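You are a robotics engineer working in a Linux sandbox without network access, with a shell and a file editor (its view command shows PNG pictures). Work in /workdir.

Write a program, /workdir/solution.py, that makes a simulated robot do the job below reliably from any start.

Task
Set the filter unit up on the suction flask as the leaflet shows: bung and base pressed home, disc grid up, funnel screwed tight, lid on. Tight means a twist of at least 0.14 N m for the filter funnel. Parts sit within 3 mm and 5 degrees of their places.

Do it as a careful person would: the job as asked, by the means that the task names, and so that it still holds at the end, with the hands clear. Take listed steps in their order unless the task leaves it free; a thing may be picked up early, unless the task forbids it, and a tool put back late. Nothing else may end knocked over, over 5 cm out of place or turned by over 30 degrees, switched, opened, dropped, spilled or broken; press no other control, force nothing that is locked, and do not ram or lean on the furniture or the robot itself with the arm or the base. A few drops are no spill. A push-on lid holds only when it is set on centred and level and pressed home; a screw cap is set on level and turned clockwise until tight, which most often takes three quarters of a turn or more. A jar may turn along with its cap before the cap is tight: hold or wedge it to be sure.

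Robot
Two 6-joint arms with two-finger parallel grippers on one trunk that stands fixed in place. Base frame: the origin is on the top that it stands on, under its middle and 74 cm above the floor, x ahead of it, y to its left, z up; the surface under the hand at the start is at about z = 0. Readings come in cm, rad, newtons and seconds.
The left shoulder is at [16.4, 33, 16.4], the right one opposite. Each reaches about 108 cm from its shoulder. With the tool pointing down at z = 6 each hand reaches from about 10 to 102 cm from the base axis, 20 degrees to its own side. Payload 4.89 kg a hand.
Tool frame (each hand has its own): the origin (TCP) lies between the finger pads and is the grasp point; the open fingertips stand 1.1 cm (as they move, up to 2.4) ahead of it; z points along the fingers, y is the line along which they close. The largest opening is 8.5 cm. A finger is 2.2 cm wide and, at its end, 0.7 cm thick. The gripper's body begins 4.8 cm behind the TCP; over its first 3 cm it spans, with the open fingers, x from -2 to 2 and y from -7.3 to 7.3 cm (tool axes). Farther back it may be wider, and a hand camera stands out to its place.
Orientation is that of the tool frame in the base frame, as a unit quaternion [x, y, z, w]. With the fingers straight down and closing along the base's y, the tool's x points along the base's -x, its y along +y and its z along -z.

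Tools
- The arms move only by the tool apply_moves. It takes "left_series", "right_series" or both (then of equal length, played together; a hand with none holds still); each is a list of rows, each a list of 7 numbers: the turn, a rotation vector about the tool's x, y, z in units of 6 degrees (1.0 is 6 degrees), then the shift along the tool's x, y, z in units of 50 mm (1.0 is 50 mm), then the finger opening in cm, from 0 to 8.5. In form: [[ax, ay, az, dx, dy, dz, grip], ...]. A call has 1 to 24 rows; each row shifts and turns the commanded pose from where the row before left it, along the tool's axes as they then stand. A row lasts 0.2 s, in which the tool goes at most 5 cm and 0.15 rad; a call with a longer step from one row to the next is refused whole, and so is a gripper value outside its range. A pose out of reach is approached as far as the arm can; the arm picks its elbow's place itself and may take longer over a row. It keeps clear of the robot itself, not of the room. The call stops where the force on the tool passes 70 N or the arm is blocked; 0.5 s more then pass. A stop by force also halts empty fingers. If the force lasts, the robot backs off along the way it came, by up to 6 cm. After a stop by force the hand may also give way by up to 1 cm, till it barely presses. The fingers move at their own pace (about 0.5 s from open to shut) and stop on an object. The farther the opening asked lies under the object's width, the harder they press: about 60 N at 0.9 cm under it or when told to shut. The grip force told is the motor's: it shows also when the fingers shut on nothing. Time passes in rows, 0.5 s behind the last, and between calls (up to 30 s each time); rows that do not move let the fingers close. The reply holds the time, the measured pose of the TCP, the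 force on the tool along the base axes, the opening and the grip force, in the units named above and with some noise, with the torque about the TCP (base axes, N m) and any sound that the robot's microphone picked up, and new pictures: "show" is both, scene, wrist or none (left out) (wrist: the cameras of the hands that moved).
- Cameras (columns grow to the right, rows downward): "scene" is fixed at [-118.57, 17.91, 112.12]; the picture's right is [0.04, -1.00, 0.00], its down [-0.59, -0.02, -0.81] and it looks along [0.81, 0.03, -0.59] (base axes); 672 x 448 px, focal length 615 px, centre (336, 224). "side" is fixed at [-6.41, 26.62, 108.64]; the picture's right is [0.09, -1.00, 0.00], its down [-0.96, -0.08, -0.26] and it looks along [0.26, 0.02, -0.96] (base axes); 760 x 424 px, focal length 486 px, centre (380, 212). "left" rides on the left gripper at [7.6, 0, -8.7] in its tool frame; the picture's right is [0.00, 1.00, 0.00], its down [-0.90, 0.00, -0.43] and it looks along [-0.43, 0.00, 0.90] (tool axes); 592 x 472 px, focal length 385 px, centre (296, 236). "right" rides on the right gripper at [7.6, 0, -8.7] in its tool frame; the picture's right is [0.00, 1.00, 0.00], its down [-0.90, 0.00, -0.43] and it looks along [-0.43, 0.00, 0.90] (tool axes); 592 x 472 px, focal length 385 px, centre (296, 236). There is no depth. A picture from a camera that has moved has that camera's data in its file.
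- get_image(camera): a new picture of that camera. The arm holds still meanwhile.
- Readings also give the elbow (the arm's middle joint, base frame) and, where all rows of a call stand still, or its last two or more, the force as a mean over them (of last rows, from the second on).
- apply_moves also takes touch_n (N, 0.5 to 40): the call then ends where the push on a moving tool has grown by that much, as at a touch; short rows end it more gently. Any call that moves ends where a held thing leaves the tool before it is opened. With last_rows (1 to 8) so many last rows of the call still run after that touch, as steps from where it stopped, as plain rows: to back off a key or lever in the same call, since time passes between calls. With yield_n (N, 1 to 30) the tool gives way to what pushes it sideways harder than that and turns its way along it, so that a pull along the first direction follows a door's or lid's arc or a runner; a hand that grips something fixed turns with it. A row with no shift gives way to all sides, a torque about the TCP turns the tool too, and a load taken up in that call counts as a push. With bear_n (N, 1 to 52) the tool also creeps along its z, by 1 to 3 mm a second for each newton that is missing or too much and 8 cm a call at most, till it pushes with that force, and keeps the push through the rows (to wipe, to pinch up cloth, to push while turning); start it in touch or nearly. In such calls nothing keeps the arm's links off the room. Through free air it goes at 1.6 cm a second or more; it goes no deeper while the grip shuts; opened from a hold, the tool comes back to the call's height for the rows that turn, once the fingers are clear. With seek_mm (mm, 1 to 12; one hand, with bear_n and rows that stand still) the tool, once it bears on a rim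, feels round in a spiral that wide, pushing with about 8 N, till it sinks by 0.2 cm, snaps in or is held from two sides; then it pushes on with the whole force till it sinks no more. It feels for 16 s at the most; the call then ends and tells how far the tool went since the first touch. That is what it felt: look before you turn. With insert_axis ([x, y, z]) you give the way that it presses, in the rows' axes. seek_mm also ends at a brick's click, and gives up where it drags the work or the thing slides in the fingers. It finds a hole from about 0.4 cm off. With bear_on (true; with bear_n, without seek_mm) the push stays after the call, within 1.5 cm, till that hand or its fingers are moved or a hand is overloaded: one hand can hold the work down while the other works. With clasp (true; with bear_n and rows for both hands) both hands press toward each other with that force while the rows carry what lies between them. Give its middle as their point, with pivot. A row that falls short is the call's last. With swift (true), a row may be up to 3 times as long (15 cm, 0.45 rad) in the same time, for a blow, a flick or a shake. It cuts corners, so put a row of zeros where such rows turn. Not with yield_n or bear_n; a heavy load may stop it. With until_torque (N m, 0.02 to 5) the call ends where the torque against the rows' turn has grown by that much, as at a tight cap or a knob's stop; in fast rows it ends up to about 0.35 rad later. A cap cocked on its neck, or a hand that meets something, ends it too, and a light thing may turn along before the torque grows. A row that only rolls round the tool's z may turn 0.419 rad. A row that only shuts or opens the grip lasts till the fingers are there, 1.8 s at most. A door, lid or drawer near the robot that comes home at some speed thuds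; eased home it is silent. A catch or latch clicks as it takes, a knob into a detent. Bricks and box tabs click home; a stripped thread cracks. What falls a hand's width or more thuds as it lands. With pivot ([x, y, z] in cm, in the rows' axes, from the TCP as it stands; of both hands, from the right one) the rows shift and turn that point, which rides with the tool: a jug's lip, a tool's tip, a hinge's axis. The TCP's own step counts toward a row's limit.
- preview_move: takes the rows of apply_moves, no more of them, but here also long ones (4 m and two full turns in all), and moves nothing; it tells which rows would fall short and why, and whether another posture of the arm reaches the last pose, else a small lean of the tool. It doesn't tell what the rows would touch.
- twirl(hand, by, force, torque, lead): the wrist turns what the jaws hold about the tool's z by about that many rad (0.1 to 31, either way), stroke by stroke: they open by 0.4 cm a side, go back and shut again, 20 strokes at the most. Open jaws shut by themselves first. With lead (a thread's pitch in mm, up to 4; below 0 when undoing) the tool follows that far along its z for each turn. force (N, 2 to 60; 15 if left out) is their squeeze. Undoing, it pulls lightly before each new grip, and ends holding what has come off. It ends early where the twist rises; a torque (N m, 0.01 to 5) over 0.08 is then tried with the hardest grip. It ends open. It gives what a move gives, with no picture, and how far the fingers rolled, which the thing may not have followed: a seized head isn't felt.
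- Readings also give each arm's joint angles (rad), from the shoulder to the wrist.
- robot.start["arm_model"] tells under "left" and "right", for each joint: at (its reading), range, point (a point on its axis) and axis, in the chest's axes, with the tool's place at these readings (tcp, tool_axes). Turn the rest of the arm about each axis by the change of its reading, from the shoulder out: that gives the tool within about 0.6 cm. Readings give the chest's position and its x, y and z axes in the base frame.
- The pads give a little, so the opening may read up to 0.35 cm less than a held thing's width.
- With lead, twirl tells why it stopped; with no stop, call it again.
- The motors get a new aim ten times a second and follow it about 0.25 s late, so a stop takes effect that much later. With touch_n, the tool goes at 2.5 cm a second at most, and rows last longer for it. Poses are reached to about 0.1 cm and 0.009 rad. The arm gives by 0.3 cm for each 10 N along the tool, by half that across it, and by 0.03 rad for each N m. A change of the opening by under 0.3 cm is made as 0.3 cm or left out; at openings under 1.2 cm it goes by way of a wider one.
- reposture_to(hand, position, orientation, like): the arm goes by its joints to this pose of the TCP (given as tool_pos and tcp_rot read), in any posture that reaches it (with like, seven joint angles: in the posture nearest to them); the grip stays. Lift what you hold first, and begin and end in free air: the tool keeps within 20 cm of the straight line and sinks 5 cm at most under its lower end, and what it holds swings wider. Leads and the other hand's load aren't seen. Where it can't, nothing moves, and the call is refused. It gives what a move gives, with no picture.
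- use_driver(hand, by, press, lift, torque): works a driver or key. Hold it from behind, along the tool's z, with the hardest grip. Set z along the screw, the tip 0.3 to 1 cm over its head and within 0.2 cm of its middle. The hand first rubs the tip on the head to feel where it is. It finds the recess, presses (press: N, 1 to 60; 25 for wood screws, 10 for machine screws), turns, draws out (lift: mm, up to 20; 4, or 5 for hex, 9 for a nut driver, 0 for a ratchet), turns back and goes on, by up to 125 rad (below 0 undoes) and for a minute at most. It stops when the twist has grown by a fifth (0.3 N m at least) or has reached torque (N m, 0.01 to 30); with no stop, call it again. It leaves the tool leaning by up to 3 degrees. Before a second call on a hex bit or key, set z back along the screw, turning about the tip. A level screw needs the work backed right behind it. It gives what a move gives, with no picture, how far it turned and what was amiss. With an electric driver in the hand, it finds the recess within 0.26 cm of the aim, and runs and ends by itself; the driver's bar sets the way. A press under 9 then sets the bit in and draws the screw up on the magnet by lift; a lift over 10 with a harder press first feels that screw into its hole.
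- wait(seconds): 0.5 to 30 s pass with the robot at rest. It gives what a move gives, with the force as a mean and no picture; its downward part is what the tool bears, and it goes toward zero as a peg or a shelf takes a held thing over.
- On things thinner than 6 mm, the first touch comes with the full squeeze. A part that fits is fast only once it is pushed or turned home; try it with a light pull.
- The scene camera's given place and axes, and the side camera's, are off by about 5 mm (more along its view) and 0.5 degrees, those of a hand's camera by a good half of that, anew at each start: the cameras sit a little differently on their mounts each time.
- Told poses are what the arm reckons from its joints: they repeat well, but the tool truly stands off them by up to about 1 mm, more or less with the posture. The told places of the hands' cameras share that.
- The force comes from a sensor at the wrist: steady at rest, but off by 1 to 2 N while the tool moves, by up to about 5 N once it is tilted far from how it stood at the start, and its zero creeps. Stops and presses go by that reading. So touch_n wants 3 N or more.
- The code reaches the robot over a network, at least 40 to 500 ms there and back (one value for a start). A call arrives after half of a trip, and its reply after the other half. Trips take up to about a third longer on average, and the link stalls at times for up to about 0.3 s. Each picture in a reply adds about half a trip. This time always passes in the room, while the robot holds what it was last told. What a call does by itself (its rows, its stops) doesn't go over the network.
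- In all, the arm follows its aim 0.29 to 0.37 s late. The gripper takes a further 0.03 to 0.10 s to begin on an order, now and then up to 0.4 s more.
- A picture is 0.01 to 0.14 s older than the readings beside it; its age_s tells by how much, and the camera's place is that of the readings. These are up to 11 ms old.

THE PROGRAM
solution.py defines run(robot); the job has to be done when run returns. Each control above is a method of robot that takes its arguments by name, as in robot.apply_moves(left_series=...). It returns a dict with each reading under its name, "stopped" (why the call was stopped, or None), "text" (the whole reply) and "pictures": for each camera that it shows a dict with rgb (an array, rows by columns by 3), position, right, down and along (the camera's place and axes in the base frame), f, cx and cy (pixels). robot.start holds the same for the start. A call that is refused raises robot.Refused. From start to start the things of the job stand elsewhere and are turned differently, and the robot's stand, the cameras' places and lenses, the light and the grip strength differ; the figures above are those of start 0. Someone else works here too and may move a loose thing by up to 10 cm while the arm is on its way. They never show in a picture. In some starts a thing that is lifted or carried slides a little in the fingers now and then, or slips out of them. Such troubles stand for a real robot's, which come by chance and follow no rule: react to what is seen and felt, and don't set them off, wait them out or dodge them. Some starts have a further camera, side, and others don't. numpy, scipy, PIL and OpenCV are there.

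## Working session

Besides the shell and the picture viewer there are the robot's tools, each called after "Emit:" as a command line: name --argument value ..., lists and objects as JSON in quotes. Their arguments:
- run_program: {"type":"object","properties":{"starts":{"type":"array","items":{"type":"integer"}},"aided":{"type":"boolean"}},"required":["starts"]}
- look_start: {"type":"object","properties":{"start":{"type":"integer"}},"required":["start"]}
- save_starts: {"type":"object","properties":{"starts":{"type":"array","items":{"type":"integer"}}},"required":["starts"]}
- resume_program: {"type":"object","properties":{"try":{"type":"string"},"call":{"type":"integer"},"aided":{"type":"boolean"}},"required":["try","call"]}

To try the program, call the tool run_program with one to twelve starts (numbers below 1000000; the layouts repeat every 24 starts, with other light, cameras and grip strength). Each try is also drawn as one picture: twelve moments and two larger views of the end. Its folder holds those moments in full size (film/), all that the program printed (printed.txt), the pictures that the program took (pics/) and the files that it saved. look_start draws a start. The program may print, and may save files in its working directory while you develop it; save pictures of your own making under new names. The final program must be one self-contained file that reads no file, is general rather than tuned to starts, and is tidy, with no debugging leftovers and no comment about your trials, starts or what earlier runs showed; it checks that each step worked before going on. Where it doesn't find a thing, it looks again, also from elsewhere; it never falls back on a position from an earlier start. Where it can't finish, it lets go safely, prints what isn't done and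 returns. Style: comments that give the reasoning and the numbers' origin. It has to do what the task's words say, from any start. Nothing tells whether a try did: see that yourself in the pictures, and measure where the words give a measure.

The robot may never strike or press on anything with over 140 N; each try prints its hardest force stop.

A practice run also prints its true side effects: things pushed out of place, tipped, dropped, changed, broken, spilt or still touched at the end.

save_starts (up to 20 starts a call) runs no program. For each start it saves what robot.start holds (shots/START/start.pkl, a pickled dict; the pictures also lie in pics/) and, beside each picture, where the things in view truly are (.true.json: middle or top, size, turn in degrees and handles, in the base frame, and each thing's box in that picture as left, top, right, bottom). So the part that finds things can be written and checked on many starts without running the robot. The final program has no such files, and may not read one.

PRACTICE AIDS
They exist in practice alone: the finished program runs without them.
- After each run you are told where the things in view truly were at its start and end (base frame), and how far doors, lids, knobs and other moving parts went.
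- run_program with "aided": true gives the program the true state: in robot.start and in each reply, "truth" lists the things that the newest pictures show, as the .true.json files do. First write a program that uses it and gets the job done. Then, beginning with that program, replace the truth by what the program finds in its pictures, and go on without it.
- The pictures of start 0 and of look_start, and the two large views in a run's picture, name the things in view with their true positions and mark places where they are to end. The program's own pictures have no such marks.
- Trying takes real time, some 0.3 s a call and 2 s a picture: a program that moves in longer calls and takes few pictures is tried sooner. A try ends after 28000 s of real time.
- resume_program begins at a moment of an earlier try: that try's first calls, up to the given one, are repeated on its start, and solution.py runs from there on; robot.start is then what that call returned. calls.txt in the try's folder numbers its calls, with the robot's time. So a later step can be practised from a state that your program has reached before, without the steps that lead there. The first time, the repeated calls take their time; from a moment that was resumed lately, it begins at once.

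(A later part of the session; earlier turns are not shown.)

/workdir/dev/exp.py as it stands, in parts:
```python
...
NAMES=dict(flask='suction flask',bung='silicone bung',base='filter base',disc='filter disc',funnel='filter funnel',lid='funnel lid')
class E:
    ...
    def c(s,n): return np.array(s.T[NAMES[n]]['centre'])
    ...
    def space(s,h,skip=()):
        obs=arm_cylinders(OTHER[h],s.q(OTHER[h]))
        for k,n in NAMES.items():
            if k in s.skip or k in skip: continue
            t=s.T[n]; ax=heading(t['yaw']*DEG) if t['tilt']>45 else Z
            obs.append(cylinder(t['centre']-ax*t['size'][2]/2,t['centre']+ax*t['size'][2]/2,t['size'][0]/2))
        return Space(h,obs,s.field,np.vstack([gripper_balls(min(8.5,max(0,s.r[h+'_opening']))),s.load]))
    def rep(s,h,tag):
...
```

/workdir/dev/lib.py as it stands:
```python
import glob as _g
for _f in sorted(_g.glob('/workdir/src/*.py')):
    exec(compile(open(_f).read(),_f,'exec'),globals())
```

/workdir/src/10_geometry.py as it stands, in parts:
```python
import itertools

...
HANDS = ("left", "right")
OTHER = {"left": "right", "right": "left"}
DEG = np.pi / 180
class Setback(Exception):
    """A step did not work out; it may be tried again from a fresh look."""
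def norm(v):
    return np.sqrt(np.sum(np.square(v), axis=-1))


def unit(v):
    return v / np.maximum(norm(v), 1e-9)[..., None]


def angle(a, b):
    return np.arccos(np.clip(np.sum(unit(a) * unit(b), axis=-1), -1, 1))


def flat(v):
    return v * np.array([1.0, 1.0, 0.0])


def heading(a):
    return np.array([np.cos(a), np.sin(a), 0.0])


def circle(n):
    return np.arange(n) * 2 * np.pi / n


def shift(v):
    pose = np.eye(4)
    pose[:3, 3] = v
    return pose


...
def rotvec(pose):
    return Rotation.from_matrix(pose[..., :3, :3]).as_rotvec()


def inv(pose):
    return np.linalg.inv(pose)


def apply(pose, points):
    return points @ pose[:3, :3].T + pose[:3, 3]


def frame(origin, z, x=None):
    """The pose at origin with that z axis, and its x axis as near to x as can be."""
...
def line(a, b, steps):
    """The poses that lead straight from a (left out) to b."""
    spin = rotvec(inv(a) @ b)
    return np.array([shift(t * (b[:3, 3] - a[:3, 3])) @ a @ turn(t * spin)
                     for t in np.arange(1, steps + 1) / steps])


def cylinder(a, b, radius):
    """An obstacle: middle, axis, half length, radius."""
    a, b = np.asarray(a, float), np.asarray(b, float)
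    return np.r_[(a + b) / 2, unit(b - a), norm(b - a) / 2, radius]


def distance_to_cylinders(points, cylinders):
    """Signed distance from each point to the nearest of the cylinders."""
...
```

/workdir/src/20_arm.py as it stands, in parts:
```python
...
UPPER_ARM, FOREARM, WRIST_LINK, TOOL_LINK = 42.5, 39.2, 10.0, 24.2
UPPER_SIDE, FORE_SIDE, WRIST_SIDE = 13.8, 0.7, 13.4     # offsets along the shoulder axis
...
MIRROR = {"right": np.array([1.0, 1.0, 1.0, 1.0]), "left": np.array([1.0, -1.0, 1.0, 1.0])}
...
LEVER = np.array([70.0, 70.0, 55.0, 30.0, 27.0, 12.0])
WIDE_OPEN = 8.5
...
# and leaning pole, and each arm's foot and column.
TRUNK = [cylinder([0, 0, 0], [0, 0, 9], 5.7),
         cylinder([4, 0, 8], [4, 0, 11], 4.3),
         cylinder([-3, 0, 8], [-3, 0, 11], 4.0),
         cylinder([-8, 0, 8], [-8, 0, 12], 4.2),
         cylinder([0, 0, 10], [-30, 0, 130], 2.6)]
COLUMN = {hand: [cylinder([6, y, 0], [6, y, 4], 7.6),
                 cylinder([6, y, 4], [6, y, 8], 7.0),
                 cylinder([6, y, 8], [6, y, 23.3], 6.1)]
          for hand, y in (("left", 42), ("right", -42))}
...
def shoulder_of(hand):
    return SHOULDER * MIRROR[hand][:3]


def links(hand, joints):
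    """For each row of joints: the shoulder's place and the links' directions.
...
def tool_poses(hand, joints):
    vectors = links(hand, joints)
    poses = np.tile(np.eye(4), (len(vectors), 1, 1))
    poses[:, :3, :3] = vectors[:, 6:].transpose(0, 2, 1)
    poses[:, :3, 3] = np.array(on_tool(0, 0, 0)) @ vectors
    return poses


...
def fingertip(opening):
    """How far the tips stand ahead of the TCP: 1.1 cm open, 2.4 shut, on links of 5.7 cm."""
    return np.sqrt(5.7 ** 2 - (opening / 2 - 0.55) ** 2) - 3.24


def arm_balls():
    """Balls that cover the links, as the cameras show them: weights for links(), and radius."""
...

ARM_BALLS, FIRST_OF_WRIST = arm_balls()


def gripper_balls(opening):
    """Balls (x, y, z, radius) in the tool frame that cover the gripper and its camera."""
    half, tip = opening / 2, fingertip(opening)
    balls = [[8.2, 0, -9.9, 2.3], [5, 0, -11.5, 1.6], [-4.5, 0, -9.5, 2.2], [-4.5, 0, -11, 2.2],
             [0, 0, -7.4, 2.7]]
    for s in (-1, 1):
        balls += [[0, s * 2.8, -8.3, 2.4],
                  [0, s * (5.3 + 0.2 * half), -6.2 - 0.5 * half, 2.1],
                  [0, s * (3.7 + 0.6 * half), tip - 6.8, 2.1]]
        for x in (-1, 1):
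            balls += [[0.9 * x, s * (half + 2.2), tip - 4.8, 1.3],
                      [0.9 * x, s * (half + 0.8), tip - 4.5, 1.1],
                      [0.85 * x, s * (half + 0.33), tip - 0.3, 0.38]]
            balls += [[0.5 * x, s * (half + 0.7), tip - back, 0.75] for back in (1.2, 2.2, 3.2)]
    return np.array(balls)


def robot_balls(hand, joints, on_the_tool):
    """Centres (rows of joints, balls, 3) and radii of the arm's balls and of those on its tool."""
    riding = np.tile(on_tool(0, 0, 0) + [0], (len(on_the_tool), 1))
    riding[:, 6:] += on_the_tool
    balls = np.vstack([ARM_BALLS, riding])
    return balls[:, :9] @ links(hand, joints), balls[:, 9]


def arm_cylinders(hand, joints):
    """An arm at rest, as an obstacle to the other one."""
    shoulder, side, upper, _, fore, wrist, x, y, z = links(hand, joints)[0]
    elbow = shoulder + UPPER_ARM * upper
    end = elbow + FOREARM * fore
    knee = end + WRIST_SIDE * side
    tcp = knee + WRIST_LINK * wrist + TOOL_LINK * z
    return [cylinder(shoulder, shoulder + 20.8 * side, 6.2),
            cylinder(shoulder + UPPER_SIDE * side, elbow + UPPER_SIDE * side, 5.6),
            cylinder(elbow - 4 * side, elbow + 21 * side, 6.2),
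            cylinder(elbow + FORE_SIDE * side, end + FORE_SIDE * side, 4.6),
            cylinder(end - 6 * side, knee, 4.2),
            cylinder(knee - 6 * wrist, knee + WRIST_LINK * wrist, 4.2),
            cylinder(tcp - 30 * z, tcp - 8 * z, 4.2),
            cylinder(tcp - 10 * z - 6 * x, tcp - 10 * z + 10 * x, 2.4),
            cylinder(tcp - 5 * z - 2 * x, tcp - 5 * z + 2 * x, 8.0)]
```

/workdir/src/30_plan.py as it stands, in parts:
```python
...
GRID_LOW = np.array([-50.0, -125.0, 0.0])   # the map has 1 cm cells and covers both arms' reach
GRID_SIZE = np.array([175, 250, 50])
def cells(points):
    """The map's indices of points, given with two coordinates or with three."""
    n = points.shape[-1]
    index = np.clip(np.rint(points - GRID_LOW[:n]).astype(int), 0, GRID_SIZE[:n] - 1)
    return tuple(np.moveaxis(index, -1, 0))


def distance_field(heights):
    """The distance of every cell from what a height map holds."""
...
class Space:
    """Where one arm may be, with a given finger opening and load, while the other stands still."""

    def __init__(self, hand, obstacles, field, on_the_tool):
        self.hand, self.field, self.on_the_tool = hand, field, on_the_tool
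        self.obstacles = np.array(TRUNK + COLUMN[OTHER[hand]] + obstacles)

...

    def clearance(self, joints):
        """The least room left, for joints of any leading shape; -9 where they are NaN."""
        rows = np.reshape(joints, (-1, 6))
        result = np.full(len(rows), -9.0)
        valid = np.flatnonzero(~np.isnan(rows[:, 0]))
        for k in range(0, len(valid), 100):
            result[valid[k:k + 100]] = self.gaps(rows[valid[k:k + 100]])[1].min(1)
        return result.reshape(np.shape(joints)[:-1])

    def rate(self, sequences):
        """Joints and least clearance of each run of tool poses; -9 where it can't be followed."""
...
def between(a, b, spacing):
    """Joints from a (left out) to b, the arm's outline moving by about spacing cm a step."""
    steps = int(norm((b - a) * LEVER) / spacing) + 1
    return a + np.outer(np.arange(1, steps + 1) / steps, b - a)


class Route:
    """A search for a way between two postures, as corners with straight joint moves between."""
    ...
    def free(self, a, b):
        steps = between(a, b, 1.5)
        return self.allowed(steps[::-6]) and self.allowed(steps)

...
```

```bash
cd /workdir; python3 - <<'E'
s=open('src/30_plan.py').read()
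a=s.index("    def __init__(self, hand, obstacles, field, on_the_tool):"); b=s.index("    def clearance(self, joints):")
s=s[:a]+'''    def __init__(self, hand, other_joints, obstacles, field, opening, load=()):
        self.hand, self.field = hand, field
        self.obstacles = np.array(MAST + COLUMN[OTHER[hand]] + obstacles
                                  + arm_cylinders(OTHER[hand], other_joints))
        gripper = gripper_balls(opening)
        self.on_the_tool = np.vstack([gripper, CAMERA_BALLS, np.reshape(load, (-1, 4))])
        radii = np.r_[ARM_BALLS[:, -1], self.on_the_tool[:, -1]]
        # Fingertips must come close to things; the big links have no need to.
        self.keep_off = radii + np.minimum(0.7, 0.18 * radii)
        # The controller won't bring a link within about 2 cm of the robot itself.
        self.keep_off_self = radii + np.repeat(
            [2.4, 2.0, 0.4], [len(ARM_BALLS), len(gripper), len(self.on_the_tool) - len(gripper)])

    def gaps(self, joints):
        """The centres of the balls, and what room each has beyond its safety margin."""
        centres = robot_balls(self.hand, joints, self.on_the_tool)[0]
        gap = np.minimum(centres[..., 2], distance_to_cylinders(centres, self.obstacles))
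        # The map is good to about one cell.
        gap = np.minimum(gap, self.field[cells(centres)] - 0.8) - self.keep_off
        # The wrist and the hand can also meet the arm that carries them.
        shoulder, side, upper, _, fore = links(self.hand, joints).transpose(1, 0, 2)[:5]
        elbow = shoulder + UPPER_ARM * upper + FORE_SIDE * side
        wrist, hand = slice(FIRST_OF_WRIST, None), slice(len(ARM_BALLS), None)
        own = np.full_like(gap, 99.0)
        own[:, wrist] = distance_to_cylinders(centres[:, wrist], COLUMN[self.hand])
        for which, start, axis, length, radius in (
                (wrist, shoulder, side, 16.5, 6.6),
                (wrist, shoulder + UPPER_SIDE * side, upper, UPPER_ARM, 5.6),
                (hand, elbow, fore, FOREARM, 4.4),
                (hand, elbow + FOREARM * fore - 2 * side, side, 15.0, 3.8)):
            offset = centres[:, which] - start[:, None]
            along = np.clip(offset @ axis[:, :, None], 0, length)
            own[:, which] = np.minimum(own[:, which], norm(offset - along * axis[:, None]) - radius)
        return centres, np.minimum(gap, own - self.keep_off_self)

'''+s[b:]
open('src/30_plan.py','w').write(s)
s=open('src/20_arm.py').read()
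s=s.replace('''TRUNK = [cylinder([0, 0, 0], [0, 0, 9], 5.7),
         cylinder([4, 0, 8], [4, 0, 11], 4.3),
         cylinder([-3, 0, 8], [-3, 0, 11], 4.0),
         cylinder([-8, 0, 8], [-8, 0, 12], 4.2),
         cylinder([0, 0, 10], [-30, 0, 130], 2.6)]''','''MAST = [cylinder([0, 0, 0], [0, 0, 9], 5.8),
        cylinder([4, 0, 8], [4, 0, 11], 4.5),
        cylinder([-3, 0, 8], [-3, 0, 11], 4.2),
        cylinder([-8, 0, 8], [-8, 0, 12], 4.4),
        cylinder([0, 0, 10], [-30, 0, 130], 3.4)]''')
s=s.replace('''def gripper_balls(opening):
    """Balls (x, y, z, radius) in the tool frame that cover the gripper and its camera."""
    half, tip = opening / 2, fingertip(opening)
    balls = [[8.2, 0, -9.9, 2.3], [5, 0, -11.5, 1.6], [-4.5, 0, -9.5, 2.2], [-4.5, 0, -11, 2.2],
             [0, 0, -7.4, 2.7]]''','''def gripper_balls(opening):
    """Balls (x, y, z, radius) in the tool frame that cover the palm, knuckles and fingers."""
    half, tip = opening / 2, fingertip(opening)
    balls = [[0, 0, -7.4, 2.7]]''')
s=s.replace('''ARM_BALLS, FIRST_OF_WRIST = arm_balls()
''','''ARM_BALLS, FIRST_OF_WRIST = arm_balls()
# The hand camera, its bracket, and the box on the gripper's other side.
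CAMERA_BALLS = np.array([[8.2, 0, -9.9, 2.3], [5, 0, -11.5, 1.6],
                         [-4.5, 0, -9.5, 2.2], [-4.5, 0, -11, 2.2]])
''')
s=s.replace('''    """An arm at rest, as an obstacle to the other one."""''','''    """An arm at rest, as an obstacle to the other one: its links with 1 cm to spare."""''')
a=s.index("    return [cylinder(shoulder, shoulder + 20.8")
s=s[:a]+'''    return [cylinder(shoulder, shoulder + 21.8 * side, 7.2),
            cylinder(shoulder + UPPER_SIDE * side, elbow + UPPER_SIDE * side, 6.6),
            cylinder(elbow - 5 * side, elbow + 22 * side, 7.2),
            cylinder(elbow + FORE_SIDE * side, end + FORE_SIDE * side, 5.6),
            cylinder(end - 7 * side, knee, 5.2),
            cylinder(knee - 7 * wrist, knee + WRIST_LINK * wrist, 5.2),
            cylinder(tcp - 31 * z, tcp - 8 * z, 5.2),
            cylinder(tcp - 10 * z - 7 * x, tcp - 10 * z + 11 * x, 3.4),
            cylinder(tcp - 5 * z - 3 * x, tcp - 5 * z + 3 * x, 9.0)]
'''
s=s.replace("fore, wrist, x, y, z = links(hand, joints)[0]","fore, wrist, x, _, z = links(hand, joints)[0]")
open('src/20_arm.py','w').write(s)
s=open('dev/exp.py').read()
s=s.replace("obs=arm_cylinders(OTHER[h],s.q(OTHER[h]))","obs=[]").replace("return Space(h,obs,s.field,np.vstack([gripper_balls(min(8.5,max(0,s.r[h+'_opening']))),s.load]))","return Space(h,s.q(OTHER[h]),obs,s.field,min(8.5,max(0,s.r[h+'_opening'])),s.load)")
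open('dev/exp.py','w').write(s)
E
cat > src/40_view.py <<'E'
# ---------------------------------------------------------------------------
# Pictures, and the map of the bench that is made from them.
# ---------------------------------------------------------------------------

# A hand camera in its tool frame, as the robot's description gives it.
CAMERA = frame([7.6, 0, -8.7], [-0.4316, 0, 0.902], Y)


class View:
    """A picture with its camera, and the robot's own balls, which hide a part of it."""

    def __init__(self, name, picture, balls):
        self.name, self.balls = name, balls
        self.rgb = np.ascontiguousarray(picture["rgb"], np.uint8)
        self.shape = self.rgb.shape[:2]
        self.told = frame(picture["position"], picture["along"], picture["right"])
        self.pose = self.told       # until the error of the camera's mount is known
        self.focal = float(picture["f"])
        self.centre = np.array([picture["cx"], picture["cy"]]) - 0.5    # pixels count from 0

    @property
    def eye(self):
        return self.pose[:3, 3]

    @property
    def tool(self):
        """Where the tool was that carries the camera."""
        return self.told @ inv(CAMERA)

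    def project(self, points):
        local = (points - self.eye) @ self.pose[:3, :3]
        return self.centre + self.focal * local[..., :2] / np.maximum(local[..., 2:], 1e-3)

    def rays(self, pixels):
        local = (np.asarray(pixels) - self.centre) / self.focal
        return local @ self.pose[:3, :2].T + self.pose[:3, 2]

    def at_height(self, pixels, height):
        rays = self.rays(pixels)
        return self.eye + rays * ((height - self.eye[2]) / rays[..., 2])[..., None]

    def homography(self, height):
        """From x and y on a level plane to pixels."""
        lens = np.diag([self.focal, self.focal, 1.0])
        lens[:2, 2] = self.centre
        return lens @ self.pose[:3, :3].T @ np.c_[X, Y, height * Z - self.eye]

    def inside(self, pixels, border=3):
        return np.all((pixels >= border) & (pixels <= np.array(self.shape[::-1]) - 1 - border), -1)

    def shows(self, points, border=3):
        """Which points lie in the picture with no part of the robot before them."""
        return self.inside(self.project(points), border) & ~behind_balls(self.eye, points, self.balls)

    def robot_mask(self):
        mask = np.zeros(self.shape, np.uint8)
        ring = np.array([heading(a) for a in circle(16)])
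        for ball in self.balls:
            if (ball[:3] - self.eye) @ self.pose[:3, 2] > ball[3]:
                rim = apply(frame(ball[:3], ball[:3] - self.eye), 1.1 * ball[3] * ring)
                cv2.fillPoly(mask, [np.clip(self.project(rim), -9999, 9999).astype(np.int32)], 1)
        return cv2.dilate(mask, np.ones((9, 9), np.uint8)) > 0

    def grey(self):
        return self.rgb.astype(np.float32).mean(2)


def behind_balls(eye, points, balls):
    rays, offsets = unit(points - eye), balls[:, :3] - eye
    along = rays @ offsets.T
    chord = balls[:, 3] ** 2 - norm(offsets) ** 2 + along ** 2
    return np.any((chord > 0) & (along > 0) & (along < norm(points - eye)[:, None]), 1)


def sample(image, pixels):
    """The image's values at pixels given as (rows, columns, 2)."""
    return cv2.remap(image, pixels.astype(np.float32), None, cv2.INTER_LINEAR,
                     borderMode=cv2.BORDER_REPLICATE)


def stereo_points(views):
    """Points on edges and print, from pictures taken a few cm apart.

    The others are laid over the first by way of level planes, from the floor
    up; a pixel takes the height at which they agree, if that height is unique.
    """
    def detail(view):
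        grey = np.log(view.grey() + 12)
        return cv2.GaussianBlur(grey, (0, 0), 0.9) - cv2.GaussianBlur(grey, (0, 0), 2.5)

    def local(image):
        return cv2.blur(image, (7, 7))

    first = views[0]
    own, size = detail(first), first.shape[::-1]
    energy = local(own * own)
    noise = np.percentile(energy, 30)
    top = first.eye[2]
    heights = top - 1 / np.linspace(1 / (top + 85), 1 / (top - 33), 110)
    others = [(view, detail(view) * ~view.robot_mask()) for view in views[1:]]
    cost = np.zeros((len(heights),) + own[::2, ::2].shape, np.float32)
    for k, height in enumerate(heights):
        for view, image in others:
            warp = view.homography(height) @ inv(first.homography(height))
            laid = cv2.warpPerspective(image, warp, size,
                                       flags=cv2.INTER_LINEAR | cv2.WARP_INVERSE_MAP)
            mismatch = local((own - laid) ** 2) / (energy + local(laid * laid) + noise)
            cost[k] += mismatch[::2, ::2] / len(others)
    best, least = cost.argmin(0), cost.min(0)
    rival = np.where(np.abs(np.arange(len(heights))[:, None, None] - best) > 4, cost, 9).min(0)
    rows, columns = np.nonzero((least < 0.15) & (rival > 2 * least + 0.12) & (best > 0)
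                               & (best < len(heights) - 1)
                               & ((energy > 8 * noise) & ~first.robot_mask())[::2, ::2])
    k = best[rows, columns]
    before, at, after = (cost[k + d, rows, columns] for d in (-1, 0, 1))
    fine = k + 0.5 * (before - after) / (before - 2 * at + after + 1e-6)
    points = first.at_height(2.0 * np.c_[columns, rows],
                             np.interp(fine, np.arange(len(heights)), heights))
    # Farther off than a metre, the error in depth passes a cell of the map.
    points = points[(points[:, 2] > 1.2) & (norm(points - first.eye) < 100)]
    on_robot = norm(points[:, None] - first.balls[:, :3]) < first.balls[:, 3] + 1.8
    return points[~on_robot.any(1)]


class BenchMap:
    """What stands on the bench, as heights. What no picture has shown counts as occupied."""

    LEVELS = (6.0, 22.0)        # heights at which it is noted whether a cell was seen
    UNSEEN = (14.0, 28.0)       # how high a cell counts if it was not; a leaflet is 26.5 cm
    PLACES = np.dstack(np.indices(GRID_SIZE[:2])) + GRID_LOW[:2]

    def __init__(self):
        self.points = np.zeros((0, 3))
        self.times_seen = np.zeros((2,) + self.PLACES.shape[:2])

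    def distance_from(self, point):
        return norm(self.PLACES - point[:2])

    def covered(self, view, hidden, every=1):
        """Which cells a view shows at each level, near enough to measure heights."""
        places = self.PLACES[::every, ::every]
        points = np.array([np.dstack([places, np.full(places.shape[:2], z)]) for z in self.LEVELS])
        pixels = view.project(points)
        seen = view.inside(pixels, 35) & (norm(points - view.eye) < 85)
        columns, rows = pixels[seen].astype(int).T
        seen[seen] = ~hidden[rows, columns]
        return seen

    def add(self, views):
        self.points = np.vstack([self.points, stereo_points(views)])
        self.times_seen += np.all([self.covered(view, view.robot_mask()) for view in views], 0)

    def forget(self, cylinders):
        """Takes out the points on things that are kept track of by themselves."""
        self.points = self.points[distance_to_cylinders(self.points, cylinders) > 1.5]

    def heights(self):
        count = np.zeros(GRID_SIZE)
        np.add.at(count, cells(self.points), 1)
        # A real edge gives a run of points; a mismatch stands alone.
        solid = (count > 0) & (27 * ndimage.uniform_filter(count, 3) > 7.5)
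        heights = np.max(solid * np.arange(GRID_SIZE[2]), 2).astype(float)
        heights = ndimage.grey_closing(heights, 7)      # blank faces between their edges
        # The robot hides the bench round its own feet, where nothing else can stand.
        under_robot = self.distance_from(np.zeros(2)) < 14
        for hand in HANDS:
            under_robot |= self.distance_from(shoulder_of(hand)) < 27
        for seen, height in zip(self.times_seen, self.UNSEEN):
            unseen = ndimage.binary_opening((seen == 0) & ~under_robot, np.ones((7, 7)))
            heights[unseen] = np.maximum(heights[unseen], height)
        return heights
E
cat > src/60_rig.py <<'E'
# ---------------------------------------------------------------------------
# Driving the robot.
# ---------------------------------------------------------------------------

def balls_along(cylinders):
    return np.array([np.r_[c[:3] + t * c[3:6], c[7]] for c in cylinders
                     for t in np.linspace(-c[6], c[6], int(2 * c[6] / c[7]) + 3)[1:-1]])


FIXED_BALLS = balls_along(MAST + COLUMN["left"] + COLUMN["right"])


class Rig:
    """The robot's calls and its latest readings, in terms of poses."""

    def __init__(self, robot):
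        self.robot, self.readings = robot, robot.start
        self.grip = {hand: WIDE_OPEN for hand in HANDS}
        self.mount = {}     # for each hand camera, its true pose in the frame of the told one
        self.sounds = []

    def joints(self, hand):
        return np.delete(self.readings[hand + "_joint angles"], 2)      # the third is a dummy

    def pose(self, hand):
        pose = shift(self.readings[hand + "_tool_pos"])
        pose[:3, :3] = Rotation.from_quat(self.readings[hand + "_tcp_rot"]).as_matrix()
        return pose

    def opening(self, hand):
        return float(np.clip(self.readings[hand + "_opening"], 0, WIDE_OPEN))

    def force(self, hand):
        return np.array(self.readings[hand + "_force"])

    def balls(self):
        """The whole robot as it stands."""
        balls = [FIXED_BALLS]
        for hand in HANDS:
            centres, radii = robot_balls(hand, self.joints(hand), gripper_balls(self.opening(hand)))
            balls.append(np.c_[centres[0], radii])
        return np.vstack(balls)

    def look(self, camera):
        view = View(camera, self.robot.get_image(camera=camera)["pictures"][camera], self.balls())
        view.pose = view.told @ self.mount.get(camera, np.eye(4))
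        return view

    def rows(self, hand, steps):
        return [[*map(float, rotvec(step) / (6 * DEG)), *map(float, step[:3, 3] / 5.0),
                 float(self.grip[hand])] for step in steps]

    def send(self, hand, steps, **options):
        """One call, of steps that each begin where the last ends. Gives why it stopped, or None."""
        self.readings = self.robot.apply_moves(**{hand + "_series": self.rows(hand, steps)}, **options)
        self.sounds += [text for text in self.readings["text"].split("\n") if text.startswith("heard")]
        return self.readings["stopped"]

    def follow(self, hand, poses):
        """Through free air along the poses. A last row at rest lets the arm catch up."""
        poses = [self.pose(hand), *poses, poses[-1]]
        steps = [inv(a) @ b for a, b in zip(poses, poses[1:])]
        for k in range(0, len(steps), 24):
            stopped = self.send(hand, steps[k:k + 24])
            if stopped:
                raise Setback(stopped)
            if norm(self.pose(hand)[:3, 3] - poses[min(k + 24, len(steps))][:3, 3]) > 1.0:
                raise Setback("the arm fell short of its aim")

    def straight(self, hand, goal, stride=2.0):
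        change = inv(self.pose(hand)) @ goal
        steps = int(max(norm(change[:3, 3]) / stride, norm(rotvec(change)) / 0.1)) + 1
        self.follow(hand, line(self.pose(hand), goal, steps))

    def along(self, hand, corners):
        """Along a route, coming to rest at each corner so that none is cut."""
        for a, b in zip(corners, corners[1:]):
            poses = [self.pose(hand)]
            fine = tool_poses(hand, between(a, b, 0.4))
            for pose in fine[:-1]:
                # Rows stay under the limits of 5 cm and 0.15 rad.
                step = inv(poses[-1]) @ pose
                if norm(step[:3, 3]) > 3.8 or np.trace(step) < 2 + 2 * np.cos(0.105):
                    poses.append(pose)
            self.follow(hand, poses[1:] + [fine[-1]])

    def set_grip(self, hand, opening):
        self.grip[hand] = float(np.clip(opening, 0, WIDE_OPEN))
        return self.send(hand, [np.eye(4)] * 2)
E
cat > src/70_survey.py <<'E'
# ---------------------------------------------------------------------------
# Looking the bench over.
# ---------------------------------------------------------------------------

LOOKOUT = 72.0      # height of the wrist while surveying: the fingers stay 20 cm above a leaflet


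class Survey:
    """Takes the hand cameras to wherever they show the most of what is still to be seen."""

    def __init__(self, rig, bench):
        self.rig, self.bench = rig, bench
        self.views, self.latest = [], {}

    def stations(self, hand, pans):
        """Triples of tool poses, a few cm apart, that need no turn of the first joint between."""
        stations = []
        for pan, reach, bearing, lean in itertools.product(
                pans, (22, 36, 50, 60), circle(8), (0.05, 0.45)):
            out = heading(pan) * MIRROR[hand][:3]
            side = heading(pan + np.pi / 2) * MIRROR[hand][:3]
            gaze = np.sin(lean) * heading(bearing) - np.cos(lean) * Z
            pose = frame(np.zeros(3), gaze, heading(bearing + np.pi / 2)) @ inv(CAMERA)
            wrist = flat(shoulder_of(hand)) + WRIST_SIDE * side + reach * out + LOOKOUT * Z
            pose[:3, 3] = wrist + TOOL_LINK * pose[:3, 2]
            stations.append([pose, shift(5.5 * out) @ pose, shift(7 * Z - 2 * out) @ pose])
        return np.array(stations)

    def visit_best(self, need, spaces, swing):
        """One more station. Gives False if none is left that would show enough."""
        rig, offers = self.rig, []
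        for hand in HANDS:
            now = rig.joints(hand)
            stations = self.stations(hand, np.arange(-1.8, 1.9, 0.45) if swing else [now[0]])
            joints, room = spaces(hand).rate(stations)
            trial = copy.copy(self.latest[hand])
            trial.balls = trial.balls[norm(trial.balls[:, :3] - trial.eye) < 18]
            fingers = trial.robot_mask()
            for poses, q in zip(stations[room > 1], joints[room > 1]):
                trial.pose = poses[0] @ CAMERA
                gain = 16 * np.sum(self.bench.covered(trial, fingers, 4) * need[:, ::4, ::4])
                if gain > 150 and not any(norm(view.eye - trial.eye) < 10 and angle(
                        view.pose[:3, 2], trial.pose[:3, 2]) < 0.3 for view in self.views):
                    offers.append((gain / (1 + norm((q[0] - now) * LEVER) / 400), hand, q))
        for _, hand, q in sorted(offers, key=lambda offer: -offer[0])[:40]:
            route = Route(spaces(hand), rig.joints(hand), q[0], 2.5)
            if route.free(route.start, route.goal):
                views = []
                for joints in q:
                    rig.along(hand, [rig.joints(hand), joints])
                    views.append(rig.look(hand))
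                self.bench.add(views)
                self.views.append(views[0])
                return True
        return False

    def cover(self, wanted, spaces, swing, most):
        """Visits stations until each cell was seen as often as wanted says."""
        for _ in range(most):
            if not self.visit_best(np.clip(wanted - self.bench.times_seen, 0, 2), spaces, swing):
                return
E
sed -i 's/^import itertools/import copy\nimport itertools/' src/10_geometry.py
python3 - <<'E'
import sys; sys.path.insert(0,'/workdir/dev')
from exp import *
for i in range(24):
    s=pickle.load(open(f'/workdir/shots/{i}/start.pkl','rb')); T={t['name']:t for t in json.load(open(f'/workdir/shots/{i}/pics/000_scene.true.json'))['things']}
    v=View('scene',s['pictures']['scene'],None); f=v.at_height(v.centre,8.); P=np.array([T[n]['centre'] for n in NAMES.values()])
    print(i,(f-P.mean(0))[:2].round(),norm(flat(P-f)).max().round(),end='; ')
E
cat > solution.py <<'E'
import sys; sys.path.insert(0,'/workdir/dev')
from exp import *
def run(robot):
    t0=time.time()
    rig=Rig(robot); bench=BenchMap(); sv=Survey(rig,bench); allv=[]
    look=rig.look
    def look2(c): v=look(c); allv.append(v); return v
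    rig.look=look2
    for h in HANDS:
        P=rig.pose(h); P[2,3]=LOOKOUT-TOOL_LINK; rig.straight(h,P,4); sv.latest[h]=rig.look(h)
    v=rig.look('scene'); rig.look('side'); focus=v.at_height(v.centre,8.)
    wanted=(bench.distance_from(focus)<38)*1.+(bench.distance_from(focus)<58)
    for h in HANDS: wanted=np.maximum(wanted,bench.distance_from(shoulder_of(h))<30)
    field=distance_field(bench.heights())
    sp=lambda h:Space(h,rig.joints(OTHER[h]),[],field,8.5)
    sv.cover(wanted,sp,False,8)
    pickle.dump(dict(views=allv,bench=bench,joints={h:rig.joints(h) for h in HANDS},focus=focus),open('survey.pkl','wb'))
    print([v.name[0] for v in sv.views],round(time.time()-t0),round(time.process_time()))
E
```

```text
0 [16. 16.] 43.0; 1 [-0. 17.] 36.0; 2 [-8. -4.] 26.0; 3 [-8. -2.] 36.0; 4 [-10. -19.] 47.0; 5 [-8.  2.] 29.0; 6 [-6. -5.] 22.0; 7 [-9.  5.] 30.0; 8 [-3.  2.] 33.0; 9 [-1. 25.] 51.0; 10 [-10.  -5.] 30.0; 11 [ 0. -0.] 28.0; 12 [-6. -8.] 25.0; 13 [-8.  5.] 32.0; 14 [13. 10.] 28.0; 15 [-8. -2.] 27.0; 16 [ 1. -9.] 25.0; 17 [-11.   5.] 31.0; 18 [-10.  -3.] 29.0; 19 [-6.  3.] 29.0; 20 [  1. -18.] 34.0; 21 [-8. -6.] 24.0; 22 [-11.   1.] 34.0; 23 [-16.   8.] 34.0; 
```

Emit:
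run_program --starts '[0,8]' --aided true

```text
start 0: the program ran to its end; ended at 78 s after 57 calls; force stops 0; side effects: none; picture: runs/016_start0/film.png
truly, at the start (base frame, cm): suction flask middle [23.6, 10.6, 5.5], turned 142.0 degrees; filter disc middle [3.7, -13.1, 0.5], turned 114.0 degrees; funnel lid middle [6.6, 10.3, 1.3], turned -42.0 degrees; silicone bung middle [-7.3, 11.2, 1.4], turned -85.0 degrees; filter base middle [11.2, 25.2, 2.8], turned 159.0 degrees; filter funnel middle [16.0, 1.0, 2.8], turned -71.0 degrees; filter leaflet middle [36.9, -7.1, 13.3], turned -145.0 degrees; scrap tray middle [55.9, 61.5, 1.4], turned -135.0 degrees; new plate middle [53.7, 79.2, 0.5], turned -135.0 degrees; stem holder middle [25.8, 25.8, 1.8], turned -135.0 degrees
truly, at the end (base frame, cm): suction flask middle [23.6, 10.6, 5.5], turned 142.0 degrees; filter disc middle [3.7, -13.1, 0.5], turned 114.0 degrees; funnel lid middle [6.6, 10.3, 1.3], turned -42.0 degrees; silicone bung middle [-7.3, 11.2, 1.4], turned -85.0 degrees; filter base middle [11.2, 25.2, 2.8], turned 159.0 degrees; filter funnel middle [16.0, 1.0, 2.8], turned -71.0 degrees
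['r', 'r', 'l', 'r', 'l', 'r', 'r', 'l'] 64 10

start 8: the program ran to its end; ended at 78 s after 56 calls; force stops 0; side effects: none; picture: runs/016_start8/film.png
truly, at the start (base frame, cm): suction flask middle [20.6, -32.4, 5.5], turned -45.0 degrees; filter disc middle [-2.9, -23.8, 0.5], turned -111.0 degrees; funnel lid middle [44.2, -48.1, 1.3], turned -85.0 degrees; silicone bung middle [10.2, -26.3, 1.4], turned 23.0 degrees; filter base middle [17.4, -14.7, 2.8], turned -144.0 degrees; filter funnel middle [25.7, -50.7, 2.8], turned -175.0 degrees; filter leaflet middle [39.2, -6.4, 13.3], turned -55.0 degrees; stem holder middle [6.0, -13.1, 1.8], turned -45.0 degrees
truly, at the end (base frame, cm): suction flask middle [20.6, -32.4, 5.5], turned -45.0 degrees; filter disc middle [-2.9, -23.8, 0.5], turned -111.0 degrees; funnel lid middle [44.2, -48.1, 1.3], turned -85.0 degrees; silicone bung middle [10.2, -26.3, 1.4], turned 23.0 degrees; filter base middle [17.4, -14.7, 2.8], turned -144.0 degrees; filter funnel middle [25.7, -50.7, 2.8], turned -175.0 degrees
['r', 'r', 'r', 'r', 'l', 'l', 'l', 'r'] 64 11
```

```bash
cd /workdir && ls && ls src dev runs && wc -l src/*.py dev/*.py && cat solution.py
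```

```text
dev
pics
runs
shots
solution.py
src
start0
v
dev:
__pycache__
basic.py
exp.py
kin.py
lib.py
mont.py
t_ba.py
t_balls.py
t_grip.py
t_pole.py
t_prev.py
t_prof.py

runs:
003_start2
004_start2
005_start6
006_start6
007_start6
008_start6
009_start6
010_start6
011_start6
012_start6
013_start6
014_start6
015_start6
016_start0
016_start8

src:
10_geometry.py
20_arm.py
30_plan.py
40_view.py
60_rig.py
70_survey.py
  106 src/10_geometry.py
  170 src/20_arm.py
  186 src/30_plan.py
  171 src/40_view.py
   89 src/60_rig.py
   61 src/70_survey.py
   47 dev/basic.py
   93 dev/exp.py
   25 dev/kin.py
    3 dev/lib.py
   15 dev/mont.py
   31 dev/t_ba.py
   23 dev/t_balls.py
   28 dev/t_grip.py
   21 dev/t_pole.py
   21 dev/t_prev.py
   16 dev/t_prof.py
 1106 total
import sys; sys.path.insert(0,'/workdir/dev')
from exp import *
def run(robot):
    t0=time.time()
    rig=Rig(robot); bench=BenchMap(); sv=Survey(rig,bench); allv=[]
    look=rig.look
    def look2(c): v=look(c); allv.append(v); return v
    rig.look=look2
    for h in HANDS:
        P=rig.pose(h); P[2,3]=LOOKOUT-TOOL_LINK; rig.straight(h,P,4); sv.latest[h]=rig.look(h)
    v=rig.look('scene'); rig.look('side'); focus=v.at_height(v.centre,8.)
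    wanted=(bench.distance_from(focus)<38)*1.+(bench.distance_from(focus)<58)
    for h in HANDS: wanted=np.maximum(wanted,bench.distance_from(shoulder_of(h))<30)
    field=distance_field(bench.heights())
    sp=lambda h:Space(h,rig.joints(OTHER[h]),[],field,8.5)
    sv.cover(wanted,sp,False,8)
    pickle.dump(dict(views=allv,bench=bench,joints={h:rig.joints(h) for h in HANDS},focus=focus),open('survey.pkl','wb'))
    print([v.name[0] for v in sv.views],round(time.time()-t0),round(time.process_time()))
```

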